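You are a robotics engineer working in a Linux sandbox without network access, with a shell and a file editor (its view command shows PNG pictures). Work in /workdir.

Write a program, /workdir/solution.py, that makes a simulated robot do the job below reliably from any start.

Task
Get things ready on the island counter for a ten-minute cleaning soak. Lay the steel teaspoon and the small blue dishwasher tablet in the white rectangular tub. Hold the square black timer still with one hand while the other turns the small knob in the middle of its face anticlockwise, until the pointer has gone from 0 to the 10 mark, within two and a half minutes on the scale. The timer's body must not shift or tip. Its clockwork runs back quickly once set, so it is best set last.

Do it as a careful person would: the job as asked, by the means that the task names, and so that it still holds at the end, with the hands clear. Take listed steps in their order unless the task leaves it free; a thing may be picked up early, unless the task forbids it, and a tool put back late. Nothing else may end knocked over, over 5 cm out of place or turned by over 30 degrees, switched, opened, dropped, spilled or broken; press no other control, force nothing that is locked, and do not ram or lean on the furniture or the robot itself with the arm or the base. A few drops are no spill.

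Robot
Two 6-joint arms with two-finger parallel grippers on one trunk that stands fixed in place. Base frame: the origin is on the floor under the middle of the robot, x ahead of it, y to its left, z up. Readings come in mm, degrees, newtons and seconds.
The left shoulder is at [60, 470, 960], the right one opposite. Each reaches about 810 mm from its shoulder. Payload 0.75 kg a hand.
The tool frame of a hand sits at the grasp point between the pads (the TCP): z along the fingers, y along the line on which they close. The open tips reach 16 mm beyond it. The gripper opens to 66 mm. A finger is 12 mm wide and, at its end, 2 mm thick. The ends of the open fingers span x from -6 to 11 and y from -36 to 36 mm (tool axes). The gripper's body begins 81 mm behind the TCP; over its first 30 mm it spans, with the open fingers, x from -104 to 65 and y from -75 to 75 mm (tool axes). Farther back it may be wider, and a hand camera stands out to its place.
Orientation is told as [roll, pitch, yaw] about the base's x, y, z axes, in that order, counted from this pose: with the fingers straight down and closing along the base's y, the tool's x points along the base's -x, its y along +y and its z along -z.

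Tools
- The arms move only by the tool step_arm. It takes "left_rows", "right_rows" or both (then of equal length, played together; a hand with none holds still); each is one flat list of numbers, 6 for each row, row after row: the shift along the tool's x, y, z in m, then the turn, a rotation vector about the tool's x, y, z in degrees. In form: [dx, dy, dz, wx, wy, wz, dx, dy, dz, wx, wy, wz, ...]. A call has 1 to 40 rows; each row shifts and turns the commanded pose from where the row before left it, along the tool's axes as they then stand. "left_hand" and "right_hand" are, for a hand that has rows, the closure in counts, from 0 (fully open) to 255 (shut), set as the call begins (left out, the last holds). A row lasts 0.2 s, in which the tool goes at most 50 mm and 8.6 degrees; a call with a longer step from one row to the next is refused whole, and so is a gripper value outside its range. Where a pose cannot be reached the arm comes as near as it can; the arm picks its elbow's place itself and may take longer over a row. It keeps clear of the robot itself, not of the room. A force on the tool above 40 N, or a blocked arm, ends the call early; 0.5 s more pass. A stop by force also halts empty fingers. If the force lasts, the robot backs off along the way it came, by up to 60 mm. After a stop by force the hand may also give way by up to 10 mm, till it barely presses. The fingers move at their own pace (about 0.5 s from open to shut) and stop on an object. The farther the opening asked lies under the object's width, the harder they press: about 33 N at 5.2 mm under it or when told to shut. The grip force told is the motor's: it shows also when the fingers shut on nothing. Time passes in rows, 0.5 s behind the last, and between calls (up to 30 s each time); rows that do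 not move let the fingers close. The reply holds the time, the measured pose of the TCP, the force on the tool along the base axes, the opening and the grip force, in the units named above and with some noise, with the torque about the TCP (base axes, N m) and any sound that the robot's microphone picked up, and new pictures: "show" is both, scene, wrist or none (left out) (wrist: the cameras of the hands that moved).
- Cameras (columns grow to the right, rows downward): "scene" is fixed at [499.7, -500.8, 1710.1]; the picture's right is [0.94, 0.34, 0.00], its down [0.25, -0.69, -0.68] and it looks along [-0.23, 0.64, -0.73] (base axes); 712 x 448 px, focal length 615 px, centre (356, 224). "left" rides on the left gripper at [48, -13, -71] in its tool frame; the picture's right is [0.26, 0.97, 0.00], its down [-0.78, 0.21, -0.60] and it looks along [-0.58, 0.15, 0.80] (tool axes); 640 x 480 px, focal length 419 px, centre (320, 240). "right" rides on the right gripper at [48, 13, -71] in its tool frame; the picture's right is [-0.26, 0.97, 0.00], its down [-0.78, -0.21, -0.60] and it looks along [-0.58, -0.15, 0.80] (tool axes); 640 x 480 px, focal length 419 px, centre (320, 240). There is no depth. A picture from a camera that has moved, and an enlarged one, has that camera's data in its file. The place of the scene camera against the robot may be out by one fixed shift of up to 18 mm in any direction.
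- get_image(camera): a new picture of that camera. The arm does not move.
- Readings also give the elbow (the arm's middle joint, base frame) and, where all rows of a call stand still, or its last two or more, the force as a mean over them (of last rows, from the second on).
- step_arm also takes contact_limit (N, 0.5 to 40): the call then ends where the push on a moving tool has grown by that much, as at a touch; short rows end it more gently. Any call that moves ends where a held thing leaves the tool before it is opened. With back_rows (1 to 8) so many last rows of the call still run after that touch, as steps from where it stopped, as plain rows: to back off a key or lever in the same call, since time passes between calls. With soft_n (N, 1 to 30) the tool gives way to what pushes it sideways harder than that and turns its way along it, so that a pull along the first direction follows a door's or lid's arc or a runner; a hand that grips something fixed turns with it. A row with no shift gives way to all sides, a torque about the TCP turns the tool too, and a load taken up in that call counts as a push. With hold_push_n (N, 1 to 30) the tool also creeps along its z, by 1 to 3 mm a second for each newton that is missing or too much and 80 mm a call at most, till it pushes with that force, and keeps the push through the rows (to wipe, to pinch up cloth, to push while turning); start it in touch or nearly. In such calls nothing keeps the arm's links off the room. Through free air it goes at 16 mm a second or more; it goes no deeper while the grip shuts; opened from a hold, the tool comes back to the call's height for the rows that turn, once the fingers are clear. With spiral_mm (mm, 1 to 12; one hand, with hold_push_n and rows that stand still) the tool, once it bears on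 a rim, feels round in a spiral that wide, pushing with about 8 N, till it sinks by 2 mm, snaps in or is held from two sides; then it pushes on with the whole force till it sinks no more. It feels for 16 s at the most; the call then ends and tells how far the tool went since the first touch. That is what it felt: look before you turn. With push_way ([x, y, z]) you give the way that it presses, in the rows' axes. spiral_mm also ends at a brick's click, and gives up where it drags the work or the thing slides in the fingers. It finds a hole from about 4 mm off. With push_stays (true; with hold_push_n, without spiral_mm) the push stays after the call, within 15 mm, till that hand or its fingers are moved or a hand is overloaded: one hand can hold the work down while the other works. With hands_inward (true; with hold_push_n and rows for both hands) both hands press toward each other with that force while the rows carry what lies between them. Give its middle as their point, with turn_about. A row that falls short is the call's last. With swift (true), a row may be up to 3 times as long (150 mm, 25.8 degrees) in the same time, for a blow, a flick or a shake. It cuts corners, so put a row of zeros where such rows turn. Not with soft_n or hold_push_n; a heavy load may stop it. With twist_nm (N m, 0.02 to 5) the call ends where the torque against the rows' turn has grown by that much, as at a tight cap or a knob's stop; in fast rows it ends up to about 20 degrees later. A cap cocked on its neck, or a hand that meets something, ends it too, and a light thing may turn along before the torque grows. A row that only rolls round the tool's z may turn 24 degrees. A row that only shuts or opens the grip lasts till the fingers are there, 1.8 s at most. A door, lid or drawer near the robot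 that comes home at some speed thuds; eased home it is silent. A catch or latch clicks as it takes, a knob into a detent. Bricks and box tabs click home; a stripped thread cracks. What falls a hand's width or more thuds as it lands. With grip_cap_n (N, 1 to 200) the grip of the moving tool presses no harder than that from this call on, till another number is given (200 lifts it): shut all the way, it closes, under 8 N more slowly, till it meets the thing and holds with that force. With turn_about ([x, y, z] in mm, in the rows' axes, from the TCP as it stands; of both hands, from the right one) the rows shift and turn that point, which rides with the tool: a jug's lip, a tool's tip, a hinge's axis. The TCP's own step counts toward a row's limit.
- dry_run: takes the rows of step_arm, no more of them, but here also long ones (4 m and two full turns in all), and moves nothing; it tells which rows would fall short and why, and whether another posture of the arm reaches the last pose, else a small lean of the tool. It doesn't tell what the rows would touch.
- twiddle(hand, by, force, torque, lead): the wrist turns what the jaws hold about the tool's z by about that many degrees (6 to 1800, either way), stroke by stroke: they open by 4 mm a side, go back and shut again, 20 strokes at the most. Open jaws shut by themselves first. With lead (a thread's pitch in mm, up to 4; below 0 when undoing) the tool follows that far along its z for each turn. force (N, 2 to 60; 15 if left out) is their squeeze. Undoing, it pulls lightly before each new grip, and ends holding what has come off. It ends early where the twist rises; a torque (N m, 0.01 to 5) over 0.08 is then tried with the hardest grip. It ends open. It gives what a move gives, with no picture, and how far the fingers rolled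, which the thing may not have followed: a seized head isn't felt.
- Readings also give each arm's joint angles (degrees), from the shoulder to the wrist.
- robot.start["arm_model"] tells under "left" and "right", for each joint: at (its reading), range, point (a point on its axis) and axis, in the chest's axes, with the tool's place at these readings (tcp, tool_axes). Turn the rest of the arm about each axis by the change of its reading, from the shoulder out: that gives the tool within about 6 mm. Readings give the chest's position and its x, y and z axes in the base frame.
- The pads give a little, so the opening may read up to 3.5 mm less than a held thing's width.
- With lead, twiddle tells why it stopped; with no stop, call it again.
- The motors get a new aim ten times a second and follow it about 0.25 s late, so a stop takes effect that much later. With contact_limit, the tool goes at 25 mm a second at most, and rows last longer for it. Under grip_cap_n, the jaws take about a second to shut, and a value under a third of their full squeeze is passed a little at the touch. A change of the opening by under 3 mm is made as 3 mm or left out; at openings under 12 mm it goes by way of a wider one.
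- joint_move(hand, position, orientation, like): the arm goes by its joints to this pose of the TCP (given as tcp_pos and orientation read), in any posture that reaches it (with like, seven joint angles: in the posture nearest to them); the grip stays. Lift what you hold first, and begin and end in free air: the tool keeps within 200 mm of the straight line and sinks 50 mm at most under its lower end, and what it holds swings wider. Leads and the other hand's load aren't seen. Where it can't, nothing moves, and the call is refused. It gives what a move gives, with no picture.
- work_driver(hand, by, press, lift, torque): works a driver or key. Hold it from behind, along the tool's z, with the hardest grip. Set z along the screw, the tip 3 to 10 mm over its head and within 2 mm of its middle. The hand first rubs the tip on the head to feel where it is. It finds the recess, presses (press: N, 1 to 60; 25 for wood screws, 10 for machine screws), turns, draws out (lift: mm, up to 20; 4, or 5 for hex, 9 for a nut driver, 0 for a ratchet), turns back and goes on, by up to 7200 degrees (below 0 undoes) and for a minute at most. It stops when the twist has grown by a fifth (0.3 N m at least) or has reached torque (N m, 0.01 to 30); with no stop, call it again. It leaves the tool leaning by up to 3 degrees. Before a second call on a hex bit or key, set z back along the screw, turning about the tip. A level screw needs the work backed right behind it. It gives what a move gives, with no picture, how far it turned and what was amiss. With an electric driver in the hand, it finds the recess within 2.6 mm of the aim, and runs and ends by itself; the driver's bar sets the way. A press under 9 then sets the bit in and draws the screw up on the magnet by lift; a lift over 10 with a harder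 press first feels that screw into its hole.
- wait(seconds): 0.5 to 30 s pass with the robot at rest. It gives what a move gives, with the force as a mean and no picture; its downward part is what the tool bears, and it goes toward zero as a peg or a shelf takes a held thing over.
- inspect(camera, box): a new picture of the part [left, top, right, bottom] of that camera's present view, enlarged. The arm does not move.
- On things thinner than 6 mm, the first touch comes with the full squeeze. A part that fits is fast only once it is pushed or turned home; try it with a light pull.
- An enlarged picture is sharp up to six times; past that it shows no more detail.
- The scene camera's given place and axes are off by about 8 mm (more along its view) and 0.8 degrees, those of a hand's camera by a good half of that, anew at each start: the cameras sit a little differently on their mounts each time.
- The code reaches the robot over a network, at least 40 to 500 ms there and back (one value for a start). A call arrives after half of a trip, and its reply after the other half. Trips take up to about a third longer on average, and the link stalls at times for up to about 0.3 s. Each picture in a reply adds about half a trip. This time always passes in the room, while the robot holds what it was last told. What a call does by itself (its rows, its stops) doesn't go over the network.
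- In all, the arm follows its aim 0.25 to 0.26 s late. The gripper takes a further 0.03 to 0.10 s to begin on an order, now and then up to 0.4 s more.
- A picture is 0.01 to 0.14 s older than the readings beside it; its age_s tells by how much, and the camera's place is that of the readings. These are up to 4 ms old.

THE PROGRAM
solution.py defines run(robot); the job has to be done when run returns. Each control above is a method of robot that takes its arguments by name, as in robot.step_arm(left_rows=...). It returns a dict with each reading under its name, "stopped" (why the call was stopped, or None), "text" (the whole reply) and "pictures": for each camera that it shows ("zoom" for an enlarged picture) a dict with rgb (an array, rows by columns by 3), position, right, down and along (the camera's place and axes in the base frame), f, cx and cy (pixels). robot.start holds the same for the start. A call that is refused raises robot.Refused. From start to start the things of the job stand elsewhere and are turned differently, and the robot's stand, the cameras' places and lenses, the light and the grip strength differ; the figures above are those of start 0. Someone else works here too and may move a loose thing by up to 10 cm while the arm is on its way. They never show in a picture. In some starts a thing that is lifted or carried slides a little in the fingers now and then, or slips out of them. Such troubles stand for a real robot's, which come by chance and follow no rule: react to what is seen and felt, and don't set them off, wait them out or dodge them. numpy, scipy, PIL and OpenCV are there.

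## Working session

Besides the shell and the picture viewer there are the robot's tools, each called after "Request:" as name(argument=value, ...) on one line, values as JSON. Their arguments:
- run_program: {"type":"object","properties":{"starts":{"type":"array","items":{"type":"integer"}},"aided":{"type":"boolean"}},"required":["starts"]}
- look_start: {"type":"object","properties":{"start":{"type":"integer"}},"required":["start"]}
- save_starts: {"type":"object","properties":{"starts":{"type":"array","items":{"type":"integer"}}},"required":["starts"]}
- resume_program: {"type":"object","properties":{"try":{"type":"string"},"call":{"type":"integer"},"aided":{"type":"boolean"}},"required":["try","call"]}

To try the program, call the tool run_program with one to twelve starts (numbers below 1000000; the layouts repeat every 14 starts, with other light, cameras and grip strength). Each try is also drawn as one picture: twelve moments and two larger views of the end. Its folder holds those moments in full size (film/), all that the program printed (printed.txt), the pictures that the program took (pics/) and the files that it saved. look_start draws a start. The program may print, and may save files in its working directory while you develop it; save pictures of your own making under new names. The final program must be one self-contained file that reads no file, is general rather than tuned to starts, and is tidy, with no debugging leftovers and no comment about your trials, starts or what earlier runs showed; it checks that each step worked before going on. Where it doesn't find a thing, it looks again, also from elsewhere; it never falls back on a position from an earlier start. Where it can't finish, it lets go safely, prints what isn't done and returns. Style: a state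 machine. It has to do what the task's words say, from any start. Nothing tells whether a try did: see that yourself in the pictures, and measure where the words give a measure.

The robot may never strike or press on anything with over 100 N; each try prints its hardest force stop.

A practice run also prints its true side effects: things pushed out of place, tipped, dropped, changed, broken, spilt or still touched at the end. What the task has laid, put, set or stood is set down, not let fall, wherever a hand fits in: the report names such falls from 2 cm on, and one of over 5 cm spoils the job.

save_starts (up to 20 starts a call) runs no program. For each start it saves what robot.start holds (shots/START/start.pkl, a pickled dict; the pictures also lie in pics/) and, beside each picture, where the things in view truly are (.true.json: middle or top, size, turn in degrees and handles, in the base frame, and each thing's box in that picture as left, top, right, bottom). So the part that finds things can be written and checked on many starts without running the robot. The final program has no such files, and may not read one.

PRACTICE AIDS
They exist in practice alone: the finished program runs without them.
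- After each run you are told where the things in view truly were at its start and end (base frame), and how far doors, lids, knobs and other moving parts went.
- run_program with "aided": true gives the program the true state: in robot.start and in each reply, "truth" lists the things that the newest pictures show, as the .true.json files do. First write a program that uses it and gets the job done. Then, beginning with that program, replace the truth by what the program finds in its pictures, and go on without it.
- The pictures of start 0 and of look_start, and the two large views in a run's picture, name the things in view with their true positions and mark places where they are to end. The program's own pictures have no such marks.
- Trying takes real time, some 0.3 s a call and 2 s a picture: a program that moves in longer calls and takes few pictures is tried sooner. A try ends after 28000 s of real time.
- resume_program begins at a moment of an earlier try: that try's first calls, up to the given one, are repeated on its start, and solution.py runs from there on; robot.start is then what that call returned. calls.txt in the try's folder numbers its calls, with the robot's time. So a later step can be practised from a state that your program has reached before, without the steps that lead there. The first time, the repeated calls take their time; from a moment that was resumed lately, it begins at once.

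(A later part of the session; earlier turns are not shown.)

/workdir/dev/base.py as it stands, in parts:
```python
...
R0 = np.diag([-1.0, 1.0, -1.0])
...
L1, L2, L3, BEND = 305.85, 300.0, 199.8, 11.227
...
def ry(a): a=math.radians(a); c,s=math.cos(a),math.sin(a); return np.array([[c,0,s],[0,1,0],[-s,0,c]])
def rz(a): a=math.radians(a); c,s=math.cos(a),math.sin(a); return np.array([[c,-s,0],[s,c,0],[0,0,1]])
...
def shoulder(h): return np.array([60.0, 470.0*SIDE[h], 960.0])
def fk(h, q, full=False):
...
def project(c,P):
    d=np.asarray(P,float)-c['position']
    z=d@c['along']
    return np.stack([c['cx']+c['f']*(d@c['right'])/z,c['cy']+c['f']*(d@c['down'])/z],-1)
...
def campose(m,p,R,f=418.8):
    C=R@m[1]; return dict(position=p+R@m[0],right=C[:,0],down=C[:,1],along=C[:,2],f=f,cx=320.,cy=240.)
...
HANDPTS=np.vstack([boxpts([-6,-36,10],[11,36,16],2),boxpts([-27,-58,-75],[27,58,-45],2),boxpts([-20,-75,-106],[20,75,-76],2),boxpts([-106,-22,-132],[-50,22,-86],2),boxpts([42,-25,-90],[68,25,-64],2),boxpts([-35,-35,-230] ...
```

```bash
cd /workdir/dev && cat > lay.py <<'EOF'
import json,glob,math
LAY={}
for f in glob.glob('/workdir/shots/*/pics/*.true.json'):
    T=LAY.setdefault(int(f.split('/')[3])%14,{})
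    for t in json.load(open(f))['things']: T[t['name']]=t
def poses(i):
    T=LAY[i%14]; tub=T.get('spoon tub') or dict(centre=T['white spoon tub']['top'],yaw=T['white spoon tub']['yaw']); ax=T['timer dial']['axis']; pv=T['timer dial']['pivot']
    return dict(tub=(*tub['centre'][:2],tub['yaw']),spoon=(*T['teaspoon']['centre'][:2],T['teaspoon']['yaw']),tablet=(*T['dishwasher tablet']['centre'][:2],T['dishwasher tablet']['yaw']),timer=(pv[0],pv[1],round(math.degrees(math.atan2(ax[1],ax[0])),1)))
if __name__=='__main__':
    for i in range(14): print(i,poses(i))
EOF
python3 lay.py
cat > reach.py <<'EOF'
from base import *
from lay import poses
def surf(lo,hi,step=12):
    ax=[np.linspace(a,b,max(2,int(np.ceil((b-a)/step))+1)) for a,b in zip(lo,hi)]
    g=np.stack(np.meshgrid(*ax),-1).reshape(-1,3)
    return g[np.any((g==lo)|(g==hi),1)]
def hand(w,s=1):
    P=[]
    for z in np.linspace(16,-74,13):
        x0=np.interp(-z,[-16,52,58,76],[-3,-28,-20,-19]); x1=np.interp(-z,[-16,38,50,58,76],[7,18,27,22,19]); y=w/2+np.interp(-z,[-16,35,50,76],[2,25,28,28])
        for sg in (-1,1): P+=[[x,sg*y,z] for x in np.linspace(x0,x1,4)]+[[x,sg*yy,z] for x in (x0,x1) for yy in (w/2,(y+w/2)/2)]
    return np.vstack([P,surf([-19,-74,-100],[16,74,-74]),surf([16,-15,-105],[45,15,-82]),surf([42,-14*s-11,-95],[64,-14*s+11,-73]),surf([-106,-24,-138],[-58,24,-96],16),surf([-58,-20,-135],[-19,20,-88],16)])
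def tubdist(X,tub):
    c,s=np.cos(np.radians(tub[2])),np.sin(np.radians(tub[2])); x=X[...,0]-tub[0]; y=X[...,1]-tub[1]
    a=np.abs(c*x+s*y)-85; b=np.abs(-s*x+c*y)-55
    d=np.hypot(np.maximum(a,0),np.maximum(b,0))+np.minimum(np.maximum(a,b),0)-8
    return np.hypot(np.maximum(np.abs(d)-2,0),np.maximum(X[...,2]-1018,0)),d+2
if __name__=='__main__':
  from scipy.optimize import differential_evolution
  H=hand(33)
  for i in (1,3,5,6,8,10,12,4,11,7):
    tub=poses(i)['tub']; out=[]
    for lift in (3,15,30,45):
        def f(v):
            x,y,tilt,az,roll=v
            R=rz(az)@ry(-tilt)@rz(roll-az)@R0; G=np.array([tub[0],tub[1],954+10+lift])+rz(tub[2])@[x,y,0]; p=G-R@[2,0,10]
            X=p+H@R.T; d,_=tubdist(X,tub); cl=min(d.min(),X[:,2].min()-950)
            return np.linalg.norm(p-R[:,2]*L3-shoulder('left'))+10*max(0,5-cl)
        r=differential_evolution(f,[(-69,69),(-39,39),(0,60),(-90,10),(-180,180)],seed=0,tol=1e-3,maxiter=60,popsize=12,polish=False)
        out.append(f'{lift}: {r.fun:.0f} {r.x.round()}')
    print(i,*out,sep=' | ')
EOF
time python3 reach.py
```

```text
0 {'tub': (490.0, 120.0, 0.0), 'spoon': (331.0, 124.0, 27.0), 'tablet': (343.0, 34.0, -3.0), 'timer': (434.0, -93.0, -176.6)}
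1 {'tub': (666.0, 64.0, 94.0), 'spoon': (380.0, 30.0, 0.0), 'tablet': (431.0, 110.0, -5.0), 'timer': (435.0, -87.0, 35.6)}
2 {'tub': (609.0, 200.0, 98.0), 'spoon': (410.0, 192.0, -93.0), 'tablet': (369.0, 71.0, 2.0), 'timer': (507.0, -28.0, -95.1)}
3 {'tub': (632.0, 17.0, -1.0), 'spoon': (384.0, 56.0, 18.0), 'tablet': (415.0, -105.0, -92.0), 'timer': (475.0, -159.0, 178.3)}
4 {'tub': (658.0, 195.0, 163.0), 'spoon': (380.0, 180.0, 0.0), 'tablet': (396.0, 237.0, -3.0), 'timer': (426.0, 14.0, -43.0)}
5 {'tub': (721.0, 171.0, -105.0), 'spoon': (472.0, 29.0, 42.0), 'tablet': (513.0, -61.0, -179.0), 'timer': (550.0, -20.0, 180.0)}
6 {'tub': (595.0, 45.0, -90.0), 'spoon': (383.0, -53.0, -30.0), 'tablet': (356.0, -186.0, -45.0), 'timer': (581.0, -120.0, 86.6)}
7 {'tub': (514.0, 46.0, -5.0), 'spoon': (382.0, -83.0, -2.0), 'tablet': (379.0, -22.0, -151.0), 'timer': (471.0, -191.0, 139.5)}
8 {'tub': (663.0, 137.0, 8.0), 'spoon': (376.0, 9.0, -57.0), 'tablet': (372.0, 138.0, 31.0), 'timer': (536.0, -134.0, -88.3)}
9 {'tub': (636.0, 287.0, -81.0), 'spoon': (470.0, 162.0, -79.0), 'tablet': (493.0, 19.0, -161.0), 'timer': (597.0, 3.0, -143.1)}
10 {'tub': (602.0, 73.0, -156.0), 'spoon': (316.0, 84.0, 113.0), 'tablet': (333.0, -176.0, -151.0), 'timer': (527.0, -113.0, 131.3)}
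11 {'tub': (686.0, 257.0, -173.0), 'spoon': (492.0, 294.0, -27.0), 'tablet': (542.0, 181.0, -128.0), 'timer': (469.0, 38.0, -96.9)}
12 {'tub': (599.0, 145.0, 172.0), 'spoon': (420.0, 78.0, 56.0), 'tablet': (416.0, -78.0, -29.0), 'timer': (581.0, -117.0, -127.7)}
13 {'tub': (560.0, 115.0, -106.0), 'spoon': (331.0, -88.0, 5.0), 'tablet': (431.0, 38.0, 21.0), 'timer': (484.0, -59.0, 118.9)}
1 | 3: 539 [ 69.  39.  60. -30.  10.] | 15: 540 [ 69.  39.  60. -31. 104.] | 30: 544 [ 69.  39.  60. -32. 144.] | 45: 548 [ 69.  39.  60. -31. 147.]
3 | 3: 534 [-69.  39.  60. -40.  -1.] | 15: 535 [ -69.   39.   60.  -38. -174.] | 30: 538 [-69.  39.  60. -40. 138.] | 45: 543 [-69.  39.  60. -39. 125.]
5 | 3: 561 [-68. -39.  60. -19. -50.] | 15: 561 [-69. -39.  60. -18. 113.] | 30: 565 [-68. -39.  60. -19. 154.] | 45: 569 [-68. -39.  60. -19. 162.]
6 | 3: 494 [-69. -39.  60. -37. -74.] | 15: 495 [ -69.  -39.   60.  -36. -169.] | 30: 500 [-69. -39.  60. -35. 145.] | 45: 504 [-69. -39.  60. -36. 149.]
8 | 3: 494 [-69.  39.  60. -30. -65.] | 15: 495 [ -69.   39.   60.  -30. -165.] | 30: 499 [-69.  39.  60. -30. 134.] | 45: 504 [-69.  39.  60. -30. 142.]
10 | 3: 489 [ 69. -39.  60. -40. -77.] | 15: 490 [ 69. -39.  60. -40.  95.] | 30: 494 [ 69. -39.  60. -41. 148.] | 45: 499 [ 69. -39.  60. -40. 120.]
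12 | 3: 437 [ 69. -39.  60. -30. -72.] | 15: 438 [ 69. -39.  60. -31. 106.] | 30: 443 [ 69. -39.  60. -29. 141.] | 45: 448 [ 69. -39.  60. -29. 156.]
4 | 3: 470 [ 69. -39.  60. -21.  18.] | 15: 471 [ 69. -39.  60. -23. 111.] | 30: 476 [ 69. -38.  60. -22. 157.] | 45: 474 [ 69. -30.  60. -22. 166.]
11 | 3: 467 [ 69. -39.  60. -17.  25.] | 15: 468 [ 69. -39.  60. -19. 117.] | 30: 473 [ 69. -39.  60. -19. 156.] | 45: 478 [ 69. -39.  60. -19. 167.]
7 | 3: 429 [-69.  39.  60. -44. -86.] | 15: 431 [ -69.   39.   60.  -44. -178.] | 30: 436 [-69.  39.  60. -44. 132.] | 45: 441 [-69.  39.  60. -44. 137.]
real	0m11.064s
user	0m10.442s
sys	0m0.182s
```

```bash
cd /workdir/dev && python3 - <<'EOF'
s=open('reach.py').read()
s=s.replace("cl=min(d.min(),X[:,2].min()-950)","cl=np.minimum(d,X[:,2]-950)").replace("+10*max(0,5-cl)","+20*np.maximum(0,5-cl).sum()").replace("maxiter=60,popsize=12","maxiter=100,popsize=25")
open('reach.py','w').write(s)
EOF
time python3 reach.py
```

```text
1 | 3: 631 [35. -9. 38. -2.  0.] | 15: 610 [ 28. -13.  46. -10.  -2.] | 30: 587 [ 14.   3.  49. -30.  -5.] | 45: 559 [  8.  11.  59. -36. -22.]
3 | 3: 629 [-26.   0.  35. -15.  -6.] | 15: 623 [-15.   2.  38. -55. -82.] | 30: 584 [-33. -17.  49. -35. -10.] | 45: 561 [-31.   1.  55. -37. -37.]
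5 | 3: 624 [ -5.  20.  42. -20. 164.] | 15: 607 [-11.  22.  49. -15. 165.] | 30: 581 [-40.  19.  58. -15. -15.] | 45: 561 [-46. -16.  55. -15. -15.]
6 | 3: 587 [-33.  11.  38.  -8.  -6.] | 15: 566 [-27.  13.  46. -15.  -7.] | 30: 543 [-13.  -3.  49. -34.  -9.] | 45: 514 [ -9. -11.  59. -40. -26.]
8 | 3: 595 [ 39. -19.  49. -19. -35.] | 15: 570 [-21.  -4.  44.  -9.   3.] | 30: 545 [-33. -16.  49. -26.  -1.] | 45: 515 [-42. -22.  59. -32. -18.]
10 | 3: 571 [ 38.   8.  38. -62. -64.] | 15: 552 [ 30.  11.  45. -54. -62.] | 30: 534 [ 27.  19.  54. -53. 123.] | 45: 507 [ 16.  -1.  60. -38. -54.]
12 | 3: 516 [ 23.  -8.  38. -12.  -9.] | 15: 497 [ 14.  -7.  48. -12. -10.] | 30: 473 [ 15.   4.  56. -23. -13.] | 45: 454 [ 30.  11.  60. -33. -19.]
4 | 3: 535 [ 20. -10.  39. -17. -17.] | 15: 518 [ 16. -10.  45. -17. 163.] | 30: 492 [ 11. -11.  58. -17. -17.] | 45: 474 [ 46. -17.  55. -18. -18.]
11 | 3: 549 [22. -7. 38.  3.  4.] | 15: 530 [14. -4. 48. -1.  3.] | 30: 506 [15.  4. 56. -8.  1.] | 45: 485 [ 30.  12.  60. -20.  -6.]
7 | 3: 527 [-25.  -1.  35. -21. -12.] | 15: 506 [-16.  -4.  46. -21. -13.] | 30: 489 [ -5.  15.  48. -46. -75.] | 45: 452 [-45. -27.  60. -50. -34.]
real	0m47.305s
user	0m46.483s
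sys	0m0.078s
```

```bash
cd /workdir/dev && cat > views.py <<'EOF'
from base import *
right=np.array([.256,.9667,0]); along=np.array([-.5762,.1528,.8029]); m=(np.array([48.4,-13,-71.3]),np.column_stack([right,np.cross(along,right),along]))
mask=np.ones((480,640),np.uint8)
cv2.fillPoly(mask,[np.array([[0,100],[190,95],[190,170],[20,480],[0,480]]),np.array([[450,165],[640,260],[640,480],[470,480],[420,215]])],0)
G=np.stack(np.meshgrid(np.arange(280,801,26),np.arange(-350,421,26),[955]),-1).reshape(-1,3)
Gt=np.stack(np.meshgrid(np.arange(350,681,30),np.arange(-300,201,30),[1146]),-1).reshape(-1,3)
rng=np.random.default_rng(0); C=[]
def seen(c,G,dm):
    d=G-c['position']; u=project(c,G); ok=(d@c['along']>0)&(u[:,0]>12)&(u[:,0]<628)&(u[:,1]>12)&(u[:,1]<468)
    ok[ok]=mask[u[ok,1].astype(int),u[ok,0].astype(int)]>0
    D=np.linalg.norm(d,axis=1); return ok&(D<dm)&(-d[:,2]/D>.55)
for i in range(150000):
    q=np.round(rng.uniform([20,-30,40,-80,25,-160],[75,30,100,80,115,160]))
    p,R=fk('left',q); X=p+HANDPTS@R.T
    if X[:,2].min()<1260 or X[:,0].min()<130: continue
    c=campose(m,p,R); s=seen(c,G,800)
    if s.mean()>.45: C.append((q,s,seen(c,Gt,700),c))
print(len(C))
S=np.array([c[1] for c in C]); St=np.array([c[2] for c in C]); Q=np.array([c[0] for c in C]); Pc=np.array([c[3]['position'] for c in C])
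def val(I):
    n=S[I].sum(0); nt=St[I].sum(0); v=(np.minimum(n,1)+.6*np.minimum(n,2)+.2*np.minimum(n,3)).mean()+.5*(np.minimum(nt,1)+.6*np.minimum(nt,2)).mean()
    d=np.linalg.norm(Pc[I][:,None]-Pc[I][None],axis=2)+np.eye(len(I))*999
    return v+min(d.min(),130)/300+min(Q[I,3].std(),40)/150+min(Q[I,4].std(),25)/100+min(Q[I,5].std(),80)/300
best=None
for rep in range(6):
    I=list(rng.choice(len(C),4))
    for it in range(8):
        for k in range(4):
            cand=rng.choice(len(C),500); I[k]=max(list(cand)+[I[k]],key=lambda j:val(I[:k]+[j]+I[k+1:]))
    if best is None or val(I)>val(best): best=I
for j in sorted(best,key=lambda j:Q[j,5]): print(Q[j].tolist(),Pc[j],C[j][3]['along'].round(2).tolist(),S[j].mean().round(2),St[j].mean().round(2))
print([(S[best].sum(0)>=k).mean() for k in (1,2,3)],[(St[best].sum(0)>=k).mean() for k in (1,2,3)])
EOF
time python3 views.py
```

```text
897
[40.0, -15.0, 65.0, -34.0, 113.0, -93.0] [ 285.8  416.9 1368. ] [0.34, -0.34, -0.88] 0.45 0.04
[21.0, -15.0, 82.0, 59.0, 51.0, 127.0] [ 370.6  264.9 1414.8] [0.19, -0.72, -0.67] 0.47 0.39
[46.0, 10.0, 41.0, 12.0, 57.0, 135.0] [ 359.8   99.1 1441. ] [0.51, -0.39, -0.77] 0.45 0.73
[55.0, -9.0, 52.0, -7.0, 73.0, 147.0] [ 261.2  179.1 1470.8] [0.5, -0.2, -0.84] 0.77 0.65
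[np.float64(0.9809523809523809), np.float64(0.7825396825396825), np.float64(0.30158730158730157)] [np.float64(0.9558823529411765), np.float64(0.6274509803921569), np.float64(0.22549019607843138)]
real	0m15.379s
user	0m14.818s
sys	0m0.175s
```

```bash
cd /workdir; ls; ls dev runs my; cat dev/base.py
```

```text
dev
my
pics
runs
shots
solution.py
start0
dev:
base.py
cal.py
cal2.py
calib.pkl
e1.py
e2.py
e3.py
e4.py
e5.py
e6.py
fing.py
fit0.py
lay.py
reach.py
t.py
v.py
v2.py
views.py

my:
all_left.png
all_right.png
all_scene.png
face13.png
face7.png
fit19.png
fit33.png
fit5.png
g1.png
g2.png
p.png

runs:
002_start4
003_start11
004_start13
004_start2
004_start5
004_start7
005_start19
005_start33
005_start5
006_start0
006_start4
007_start5
import time, pickle, math
import numpy as np, cv2
from scipy.spatial.transform import Rotation as Rot
np.set_printoptions(precision=1, suppress=True, linewidth=200)
R0 = np.diag([-1.0, 1.0, -1.0])
SIDE = {'left': 1.0, 'right': -1.0}
L1, L2, L3, BEND = 305.85, 300.0, 199.8, 11.227
LO = np.array([-175, -104, 2, -175, -105, -175.]); HI = np.array([175, 70, 178, 175, 126, 175.])
def rx(a): a=math.radians(a); c,s=math.cos(a),math.sin(a); return np.array([[1,0,0],[0,c,-s],[0,s,c]])
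def ry(a): a=math.radians(a); c,s=math.cos(a),math.sin(a); return np.array([[c,0,s],[0,1,0],[-s,0,c]])
def rz(a): a=math.radians(a); c,s=math.cos(a),math.sin(a); return np.array([[c,-s,0],[s,c,0],[0,0,1]])
def from_rpy(o): return rz(o[2])@ry(o[1])@rx(o[0])@R0
def to_rpy(R): return Rot.from_matrix(R@R0.T).as_euler('xyz', degrees=True)
def rotvec(R): return Rot.from_matrix(R).as_rotvec(degrees=True)
def expm(w): return Rot.from_rotvec(w, degrees=True).as_matrix()
def shoulder(h): return np.array([60.0, 470.0*SIDE[h], 960.0])
def fk(h, q, full=False):
    s = SIDE[h]
    A = rz(-s*q[0])
    e = shoulder(h) + A@ry(q[1]+BEND)@np.array([0,0,L1])
    B = A@ry(q[1]+q[2])
    w = e + B[:,2]*L2
    R = B@rz(-s*q[3])@ry(q[4])@rz(-s*q[5])
    p = w + R[:,2]*L3
    return (p,R,e,w) if full else (p,R)
def ik(h, p, R):
    s = SIDE[h]
    w = np.asarray(p,float) - R[:,2]*L3 - shoulder(h)
    d = np.linalg.norm(w); r = math.hypot(w[0], w[1])
    c = (d*d-L1*L1-L2*L2)/(2*L1*L2)
    if abs(c) > 1: return []
    el = math.acos(c)
    up = math.atan2(r, w[2]) - math.atan2(L2*math.sin(el), L1+L2*math.cos(el))
    q0 = -s*math.degrees(math.atan2(w[1], w[0])); q1 = math.degrees(up)-BEND; q2 = math.degrees(el)+BEND
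    M = (rz(-s*q0)@ry(q1+q2)).T@R
    out=[]
    for sg in (1,-1):
        b = sg*math.degrees(math.acos(max(-1,min(1,M[2,2]))))
        a = math.degrees(math.atan2(sg*M[1,2], sg*M[0,2])); g = math.degrees(math.atan2(sg*M[2,1], -sg*M[2,0]))
        q = np.array([q0,q1,q2,-s*a,b,-s*g])
        if np.all(q>=LO) and np.all(q<=HI): out.append(q)
    return out
def joints(r,h): return np.delete(np.array(r[h+'_joint angles'],float),2)
def pose(r,h): return np.array(r[h+'_tcp_pos'],float), from_rpy(r[h+'_orientation'])
def tool(zdir, xhint):
    z=np.array(zdir,float); z/=np.linalg.norm(z); x=np.array(xhint,float); x-=z*(x@z); x/=np.linalg.norm(x)
    return np.column_stack([x,np.cross(z,x),z])

class Dev:
    def __init__(s, robot):
        s.r=robot; s.last=robot.start; s.log=[]
        s.cmd={h:pose(s.last,h) for h in SIDE}
        s.q={h:joints(s.last,h) for h in SIDE}
        s.rec('start',robot.start)
    def rec(s,tag,r):
        s.log.append((tag,{h:(s.cmd[h][0].copy(),s.cmd[h][1].copy()) for h in SIDE},r))
        if 'left_tcp_pos' in r: s.last=r
    def save(s):
        pickle.dump(s.log,open('log.pkl','wb'))
    def rows(s,h,poses):
        out=[]; p,R=s.cmd[h]
        for p2,R2 in poses:
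            out+=list(R.T@(p2-p)/1000)+list(rotvec(R.T@R2)); p,R=p2,R2
        s.cmd[h]=(p,R)
        return [float(v) for v in out]
    def play(s,paths,tag='',**kw):
        n=max(len(v) for v in paths.values())
        paths={h:v+[v[-1]]*(n-len(v)) for h,v in paths.items()}
        for i in range(0,n,40):
            k=dict(kw)
            if i+40<n: k.pop('show',None)
            r=s.r.step_arm(**{h+'_rows':s.rows(h,v[i:i+40]) for h,v in paths.items()},**k)
            s.rec(tag,r)
            if r['stopped']: print('STOPPED',tag,r['stopped']); break
        for h in paths: s.report(h,tag)
        return r
    quiet=True
    def report(s,h,tag):
        if s.quiet: return
        p,R=pose(s.last,h); q=joints(s.last,h)
        qc=ik(h,*s.cmd[h]); qc=min(qc,key=lambda v:np.abs(v-q).max()) if qc else q*np.nan
        print(f"{s.last['time_s']:6.1f} {tag:10s} {h[0]} p",p,'err',p-s.cmd[h][0],rotvec(R@s.cmd[h][1].T),'q',q,'dq',q-qc,'F',s.last[h+'_ft_force'],'op',s.last[h+'_opening'])
    def line(s,h,p,R=None,step=30,turn=7):
        p0,Ra=s.cmd[h]; R=Ra if R is None else R; p=np.array(p,float)
        w=rotvec(Ra.T@R); n=max(1,int(math.ceil(max(np.linalg.norm(p-p0)/step,np.linalg.norm(w)/turn))))
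        return [(p0+(p-p0)*k/n,Ra@expm(w*k/n)) for k in range(1,n+1)]
    def jline(s,h,q,step=35,turn=8):
        q=np.array(q,float); qa=joints(s.last,h); c=ik(h,*s.cmd[h])
        if c: qa=min(c,key=lambda v:np.abs(v-qa).max())
        for n in range(1,200):
            ps=[s.cmd[h]]+[fk(h,qa+(q-qa)*k/n) for k in range(1,n+1)]
            if np.abs(q-qa).max()/n<10 and all(np.linalg.norm(a[0]-b[0])<step and np.linalg.norm(rotvec(a[1].T@b[1]))<turn for a,b in zip(ps,ps[1:])): return ps[1:]
    def img(s,cam,tag=''):
        r=s.r.get_image(camera=cam); s.rec(tag,r); return r['pictures'][cam]
    def zoom(s,cam,box,tag=''):
        r=s.r.inspect(camera=cam,box=[int(v) for v in box]); s.rec(tag,r); return r['pictures']['zoom']
def project(c,P):
    d=np.asarray(P,float)-c['position']
    z=d@c['along']
    return np.stack([c['cx']+c['f']*(d@c['right'])/z,c['cy']+c['f']*(d@c['down'])/z],-1)
MOUNT={h:(np.array([48,-13*s,-71.]),) for h,s in SIDE.items()}
def mount(r,h):
    p,R=pose(r,h); c=r['pictures'][h]
    return R.T@(c['position']-p), R.T@np.column_stack([c['right'],c['down'],c['along']])
def campose(m,p,R,f=418.8):
    C=R@m[1]; return dict(position=p+R@m[0],right=C[:,0],down=C[:,1],along=C[:,2],f=f,cx=320.,cy=240.)
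def boxpts(lo,hi,n=3):
    g=np.stack(np.meshgrid(*[np.linspace(a,b,n) for a,b in zip(lo,hi)]),-1).reshape(-1,3); return g
HANDPTS=np.vstack([boxpts([-6,-36,10],[11,36,16],2),boxpts([-27,-58,-75],[27,58,-45],2),boxpts([-20,-75,-106],[20,75,-76],2),boxpts([-106,-22,-132],[-50,22,-86],2),boxpts([42,-25,-90],[68,25,-64],2),boxpts([-35,-35,-230],[35,35,-106],2)])
```

```bash
cd /workdir/dev; cat e6.py; cat fit0.py; cat lay.py; cat reach.py; cat views.py
```

```text
def run(robot):
    d=Dev(robot)
    try:
        d.play({h:d.line(h,d.cmd[h][0]+[0,SIDE[h]*50,50],ry(-10)@d.cmd[h][1]) for h in SIDE},'up')
        d.play({h:d.jline(h,[10,-5,50,0,100,0]) for h in SIDE},'up')
        q=np.array([20,-5,75,0,15,0.])
        p,R=fk('left',q); tgt=p-R[:,2]*75
        m=mount(robot.start,'right'); best=None
        for a in range(0,360,10):
            v=R[:,1]*-np.sign(R[1,1]); Cm=tool(-v,rz(0)@(R[:,2]*np.cos(np.radians(a))+R[:,0]*np.sin(np.radians(a))))@rx(-8)
            Rr=Cm@m[1].T; pr=tgt+v*330-Rr@m[0]
            for qq in ik('right',pr,Rr):
                c=abs(qq[3])+abs(qq[5])*.3+ (1000 if qq[2]<35 or qq[4]<20 else 0)
                if best is None or c<best[0]: best=(c,qq)
        print(best,p)
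        d.play({'right':d.jline('right',best[1]),'left':d.jline('left',q)},'go')
        for k,g in ((-90,0),(0,0),(90,150),(174,150)):
            q[5]=k
            d.play({'left':d.jline('left',q)+[fk('left',q)]*4},'roll',left_hand=g)
            d.img('right','pic')
    finally:
        d.save()
from base import *
from scipy.optimize import least_squares
def sample(g,xy):
    xy=np.asarray(xy,np.float32); sh=xy.shape[:-1]; m=xy.reshape(sh[0],-1,2)-0.5
    return cv2.remap(g,m[...,0],m[...,1],cv2.INTER_LINEAR,borderMode=cv2.BORDER_REPLICATE).reshape(sh+g.shape[2:])
t=np.radians(np.arange(17)*22.5); FACE=88*np.column_stack([np.sign(np.cos(t))*np.abs(np.round(np.cos(t),9))**.3,np.sign(np.sin(t))*np.abs(np.round(np.sin(t),9))**.3])
def face_probes():
    P=[];N=[];K=[]
    for a,b in zip(FACE,FACE[1:]):
        L=np.linalg.norm(b-a); n=max(2,int(L/6)); tt=(b-a)/L
        for k in range(n): P.append(a+(b-a)*(k+.5)/n); N.append([tt[1],-tt[0]]); K.append(0)
    for k in range(60):
        a=np.radians(6*k); r=np.array([-np.sin(a),np.cos(a)]); tt=np.array([r[1],-r[0]])
        if k==0: continue
        if k%5==0:
            for rr in (49,54): P.append(r*rr); N.append(tt); K.append(1)
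        else: P.append(r*53.5); N.append(tt); K.append(2)
    return np.array(P),np.array(N),np.array(K)
FP,FN,FK=face_probes()
def measure(g,cam,P,N,Tn,ridge,reach):
    a=project(cam,P); t=project(cam,P+.5*Tn)-a; t/=np.linalg.norm(t,axis=1,keepdims=True)
    n=np.column_stack([t[:,1],-t[:,0]]); n*=np.sign(np.sum(n*(project(cam,P+.5*N)-a),1))[:,None]
    o=np.arange(-reach-2,reach+2.01,.5); al=np.array([-1.5,0,1.5])
    pr=sample(g,a[:,None,None]+n[:,None,None]*o[None,:,None,None]+t[:,None,None]*al[None,None,:,None]).mean(2)
    step=(pr[:,2:-6]-pr[:,6:-2])/(pr[:,2:-6]+pr[:,6:-2]+20)
    rid=(np.minimum(pr[:,:-8],pr[:,8:])*.2+.4*(pr[:,:-8]+pr[:,8:])-pr[:,4:-4])/(pr[:,:-8]+pr[:,8:]+20)
    step=(pr[:,2:-6]-pr[:,6:-2])/(pr.max(1,keepdims=True)+20)
    s=np.where(ridge[:,None],rid*2,step); o=o[4:-4]
    j=s[:,1:-1].argmax(1)+1; i=np.arange(len(j)); y0,y1,y2=s[i,j-1],s[i,j],s[i,j+1]
    ok=(y1>=y0)&(y1>=y2)&(y1>np.where(ridge,.06,.2))
    off=o[j]+.25*(y0-y2)/np.minimum(y0-2*y1+y2,-1e-9)
    H,W=g.shape; ok&=(a[:,0]>4)&(a[:,0]<W-4)&(a[:,1]>4)&(a[:,1]<H-4)
    return a+n*off[:,None],n,ok
def moved(cam,x,about):
    R=expm(x[3:]); c=dict(cam); c['position']=about+R@(cam['position']-about)+x[:3]
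    for k in ('right','down','along'): c[k]=R@cam[k]
    return c
def template():
    im=np.full((880,880),40,np.uint8); f=lambda p:np.round((np.array(p)*[4,-4]+440)*16).astype(np.int32)
    cv2.fillPoly(im,[f(FACE)],220,cv2.LINE_AA,4)
    for k in range(60):
        a=np.radians(6*k); r=np.array([-np.sin(a),np.cos(a)])
        cv2.line(im,tuple(f(r*56)),tuple(f(r*(46.5 if k%5==0 else 51))),40,5 if k%5==0 else 2,cv2.LINE_AA,4)
        if k%5==0:
            (w,h),_=cv2.getTextSize(str(k),0,2.1,9); c=f(r*71)//16
            cv2.putText(im,str(k),(int(c[0]-w/2),int(c[1]+h/2-2)),0,2.1,40,9,cv2.LINE_AA)
    return im
TPL=template()
def fit_face(cam,P0,n,dbg=None):
    g=cam['rgb'].astype(np.float32).mean(2); u=np.cross([0,0,1.],n); up=np.array([0,0,1.])
    B=np.array([u,up]); about=cam['position']
    # coarse
    best=None
    gs=cv2.resize(g,None,fx=.5,fy=.5,interpolation=cv2.INTER_AREA); hp=lambda a:cv2.GaussianBlur(a,(0,0),1.2)-cv2.GaussianBlur(a,(0,0),5)
    G=cv2.copyMakeBorder(hp(gs),40,40,40,40,0)
    for roll in (-6,-3,0,3,6):
        c=moved(cam,np.r_[0,0,0,cam['along']*roll],about)
        q=np.array([[-110,110],[110,110],[110,-110],[-110,-110.]]); Hm=cv2.getPerspectiveTransform(np.float32([[0,0],[880,0],[880,880],[0,880]]),np.float32(project(c,P0+q@B)/2))
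        w=cv2.warpPerspective(cv2.GaussianBlur(TPL,(0,0),3),Hm,(320,240),borderValue=40).astype(np.float32)
        r=cv2.matchTemplate(G,hp(w),cv2.TM_CCORR); j=np.unravel_index(r.argmax(),r.shape)
        if best is None or r.max()>best[0]: best=(r.max(),c,(np.array(j[::-1])-40)*2)
    _,c,sh=best
    a=project(c,P0); ray=lambda p:(lambda v:v/np.linalg.norm(v))(c['along']+c['right']*(p[0]-c['cx'])/c['f']+c['down']*(p[1]-c['cy'])/c['f'])
    c=moved(c,np.r_[0,0,0,np.degrees(np.cross(ray(a+sh),ray(a)))],about)
    P=P0+FP@B; N=FN@B; Tn=np.cross(N,n)
    for reach,kinds in ((10,(0,)),(6,(0,)),(3,(0,1)),(2,(0,1,2)),(1.5,(0,1,2))):
        m=np.isin(FK,kinds); hit,nn,ok=measure(g,c,P[m],N[m],Tn[m],FK[m]>0,reach)
        X=P[m][ok]; hit=hit[ok]; nn=nn[ok]
        f=lambda x:np.r_[np.sum((project(moved(c,x,c['position']),X)-hit)*nn,1),x[:3]/30,x[3:]/8]
        s=least_squares(f,np.zeros(6),loss='cauchy',f_scale=reach/5); c=moved(c,s.x,c['position'])
    res=s.fun[:-6]; cov=np.linalg.inv(s.jac.T@s.jac)*.3**2
    if dbg is not None:
        im=cam['rgb'][:,:,::-1].copy()
        for p,e in zip(hit,res): cv2.circle(im,(int(p[0]),int(p[1])),1,(0,255,0) if abs(e)<.6 else (0,0,255),-1)
        dbg.append(im)
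    return c,np.sum(np.abs(res)<.6),np.median(np.abs(res)),cov,(res,FK[m][ok])
if __name__=='__main__':
  out={}
  for s in (5,19,33):
    L=pickle.load(open(f'../runs/005_start{s}/log.pkl','rb')); T=pickle.load(open(f'../runs/005_start{s}/truth.pkl','rb'))
    n=np.array(T['timer dial']['axis']); P0=np.array(T['timer dial']['pivot']); dbg=[]
    for tag,cmd,r in L:
        if tag.startswith('view_') and r['pictures']:
            h=tag[5:]; cam=r['pictures'][h]
            c,k,med,cov,res=fit_face(cam,P0,n,dbg)
            C0=np.column_stack([cam[a] for a in ('right','down','along')]); C1=np.column_stack([c[a] for a in ('right','down','along')])
            D=C1@C0.T; p,R=pose(r,h); pt=c['position']+D@(p-cam['position'])
            if s==5: print(s,h[0],k,round(med,2),'q',joints(r,h),'dp',pt-p,'dw',rotvec(D),'tool',rotvec(D)@R,'sd',np.sqrt(np.diag(cov))[[0,2,3,5]])
            out.setdefault((s,h),[]).append(dict(q=joints(r,h),p=p,R=R,cam0=(cam['position'],C0),cam1=(c['position'],C1),cov=cov,k=k,F=np.array(r[h+'_ft_force']),M=np.array(r[h+'_moment']),cmd=cmd[h]))
    cv2.imwrite(f'../my/fit{s}.png',np.vstack([np.hstack([cv2.resize(i,(400,300),interpolation=cv2.INTER_AREA) for i in dbg[k:k+4]]) for k in (0,4,16)]))
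  pickle.dump(out,open('calib.pkl','wb'))
import json,glob,math
LAY={}
for f in glob.glob('/workdir/shots/*/pics/*.true.json'):
    T=LAY.setdefault(int(f.split('/')[3])%14,{})
    for t in json.load(open(f))['things']: T[t['name']]=t
def poses(i):
    T=LAY[i%14]; tub=T.get('spoon tub') or dict(centre=T['white spoon tub']['top'],yaw=T['white spoon tub']['yaw']); ax=T['timer dial']['axis']; pv=T['timer dial']['pivot']
    return dict(tub=(*tub['centre'][:2],tub['yaw']),spoon=(*T['teaspoon']['centre'][:2],T['teaspoon']['yaw']),tablet=(*T['dishwasher tablet']['centre'][:2],T['dishwasher tablet']['yaw']),timer=(pv[0],pv[1],round(math.degrees(math.atan2(ax[1],ax[0])),1)))
if __name__=='__main__':
    for i in range(14): print(i,poses(i))
from base import *
from lay import poses
def surf(lo,hi,step=12):
    ax=[np.linspace(a,b,max(2,int(np.ceil((b-a)/step))+1)) for a,b in zip(lo,hi)]
    g=np.stack(np.meshgrid(*ax),-1).reshape(-1,3)
    return g[np.any((g==lo)|(g==hi),1)]
def hand(w,s=1):
    P=[]
    for z in np.linspace(16,-74,13):
        x0=np.interp(-z,[-16,52,58,76],[-3,-28,-20,-19]); x1=np.interp(-z,[-16,38,50,58,76],[7,18,27,22,19]); y=w/2+np.interp(-z,[-16,35,50,76],[2,25,28,28])
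        for sg in (-1,1): P+=[[x,sg*y,z] for x in np.linspace(x0,x1,4)]+[[x,sg*yy,z] for x in (x0,x1) for yy in (w/2,(y+w/2)/2)]
    return np.vstack([P,surf([-19,-74,-100],[16,74,-74]),surf([16,-15,-105],[45,15,-82]),surf([42,-14*s-11,-95],[64,-14*s+11,-73]),surf([-106,-24,-138],[-58,24,-96],16),surf([-58,-20,-135],[-19,20,-88],16)])
def tubdist(X,tub):
    c,s=np.cos(np.radians(tub[2])),np.sin(np.radians(tub[2])); x=X[...,0]-tub[0]; y=X[...,1]-tub[1]
    a=np.abs(c*x+s*y)-85; b=np.abs(-s*x+c*y)-55
    d=np.hypot(np.maximum(a,0),np.maximum(b,0))+np.minimum(np.maximum(a,b),0)-8
    return np.hypot(np.maximum(np.abs(d)-2,0),np.maximum(X[...,2]-1018,0)),d+2
if __name__=='__main__':
  from scipy.optimize import differential_evolution
  H=hand(33)
  for i in (1,3,5,6,8,10,12,4,11,7):
    tub=poses(i)['tub']; out=[]
    for lift in (3,15,30,45):
        def f(v):
            x,y,tilt,az,roll=v
            R=rz(az)@ry(-tilt)@rz(roll-az)@R0; G=np.array([tub[0],tub[1],954+10+lift])+rz(tub[2])@[x,y,0]; p=G-R@[2,0,10]
            X=p+H@R.T; d,_=tubdist(X,tub); cl=np.minimum(d,X[:,2]-950)
            return np.linalg.norm(p-R[:,2]*L3-shoulder('left'))+20*np.maximum(0,5-cl).sum()
        r=differential_evolution(f,[(-69,69),(-39,39),(0,60),(-90,10),(-180,180)],seed=0,tol=1e-3,maxiter=100,popsize=25,polish=False)
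        out.append(f'{lift}: {r.fun:.0f} {r.x.round()}')
    print(i,*out,sep=' | ')
from base import *
right=np.array([.256,.9667,0]); along=np.array([-.5762,.1528,.8029]); m=(np.array([48.4,-13,-71.3]),np.column_stack([right,np.cross(along,right),along]))
mask=np.ones((480,640),np.uint8)
cv2.fillPoly(mask,[np.array([[0,100],[190,95],[190,170],[20,480],[0,480]]),np.array([[450,165],[640,260],[640,480],[470,480],[420,215]])],0)
G=np.stack(np.meshgrid(np.arange(280,801,26),np.arange(-350,421,26),[955]),-1).reshape(-1,3)
Gt=np.stack(np.meshgrid(np.arange(350,681,30),np.arange(-300,201,30),[1146]),-1).reshape(-1,3)
rng=np.random.default_rng(0); C=[]
def seen(c,G,dm):
    d=G-c['position']; u=project(c,G); ok=(d@c['along']>0)&(u[:,0]>12)&(u[:,0]<628)&(u[:,1]>12)&(u[:,1]<468)
    ok[ok]=mask[u[ok,1].astype(int),u[ok,0].astype(int)]>0
    D=np.linalg.norm(d,axis=1); return ok&(D<dm)&(-d[:,2]/D>.55)
for i in range(150000):
    q=np.round(rng.uniform([20,-30,40,-80,25,-160],[75,30,100,80,115,160]))
    p,R=fk('left',q); X=p+HANDPTS@R.T
    if X[:,2].min()<1260 or X[:,0].min()<130: continue
    c=campose(m,p,R); s=seen(c,G,800)
    if s.mean()>.45: C.append((q,s,seen(c,Gt,700),c))
print(len(C))
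S=np.array([c[1] for c in C]); St=np.array([c[2] for c in C]); Q=np.array([c[0] for c in C]); Pc=np.array([c[3]['position'] for c in C])
def val(I):
    n=S[I].sum(0); nt=St[I].sum(0); v=(np.minimum(n,1)+.6*np.minimum(n,2)+.2*np.minimum(n,3)).mean()+.5*(np.minimum(nt,1)+.6*np.minimum(nt,2)).mean()
    d=np.linalg.norm(Pc[I][:,None]-Pc[I][None],axis=2)+np.eye(len(I))*999
    return v+min(d.min(),130)/300+min(Q[I,3].std(),40)/150+min(Q[I,4].std(),25)/100+min(Q[I,5].std(),80)/300
best=None
for rep in range(6):
    I=list(rng.choice(len(C),4))
    for it in range(8):
        for k in range(4):
            cand=rng.choice(len(C),500); I[k]=max(list(cand)+[I[k]],key=lambda j:val(I[:k]+[j]+I[k+1:]))
    if best is None or val(I)>val(best): best=I
for j in sorted(best,key=lambda j:Q[j,5]): print(Q[j].tolist(),Pc[j],C[j][3]['along'].round(2).tolist(),S[j].mean().round(2),St[j].mean().round(2))
print([(S[best].sum(0)>=k).mean() for k in (1,2,3)],[(St[best].sum(0)>=k).mean() for k in (1,2,3)])
```

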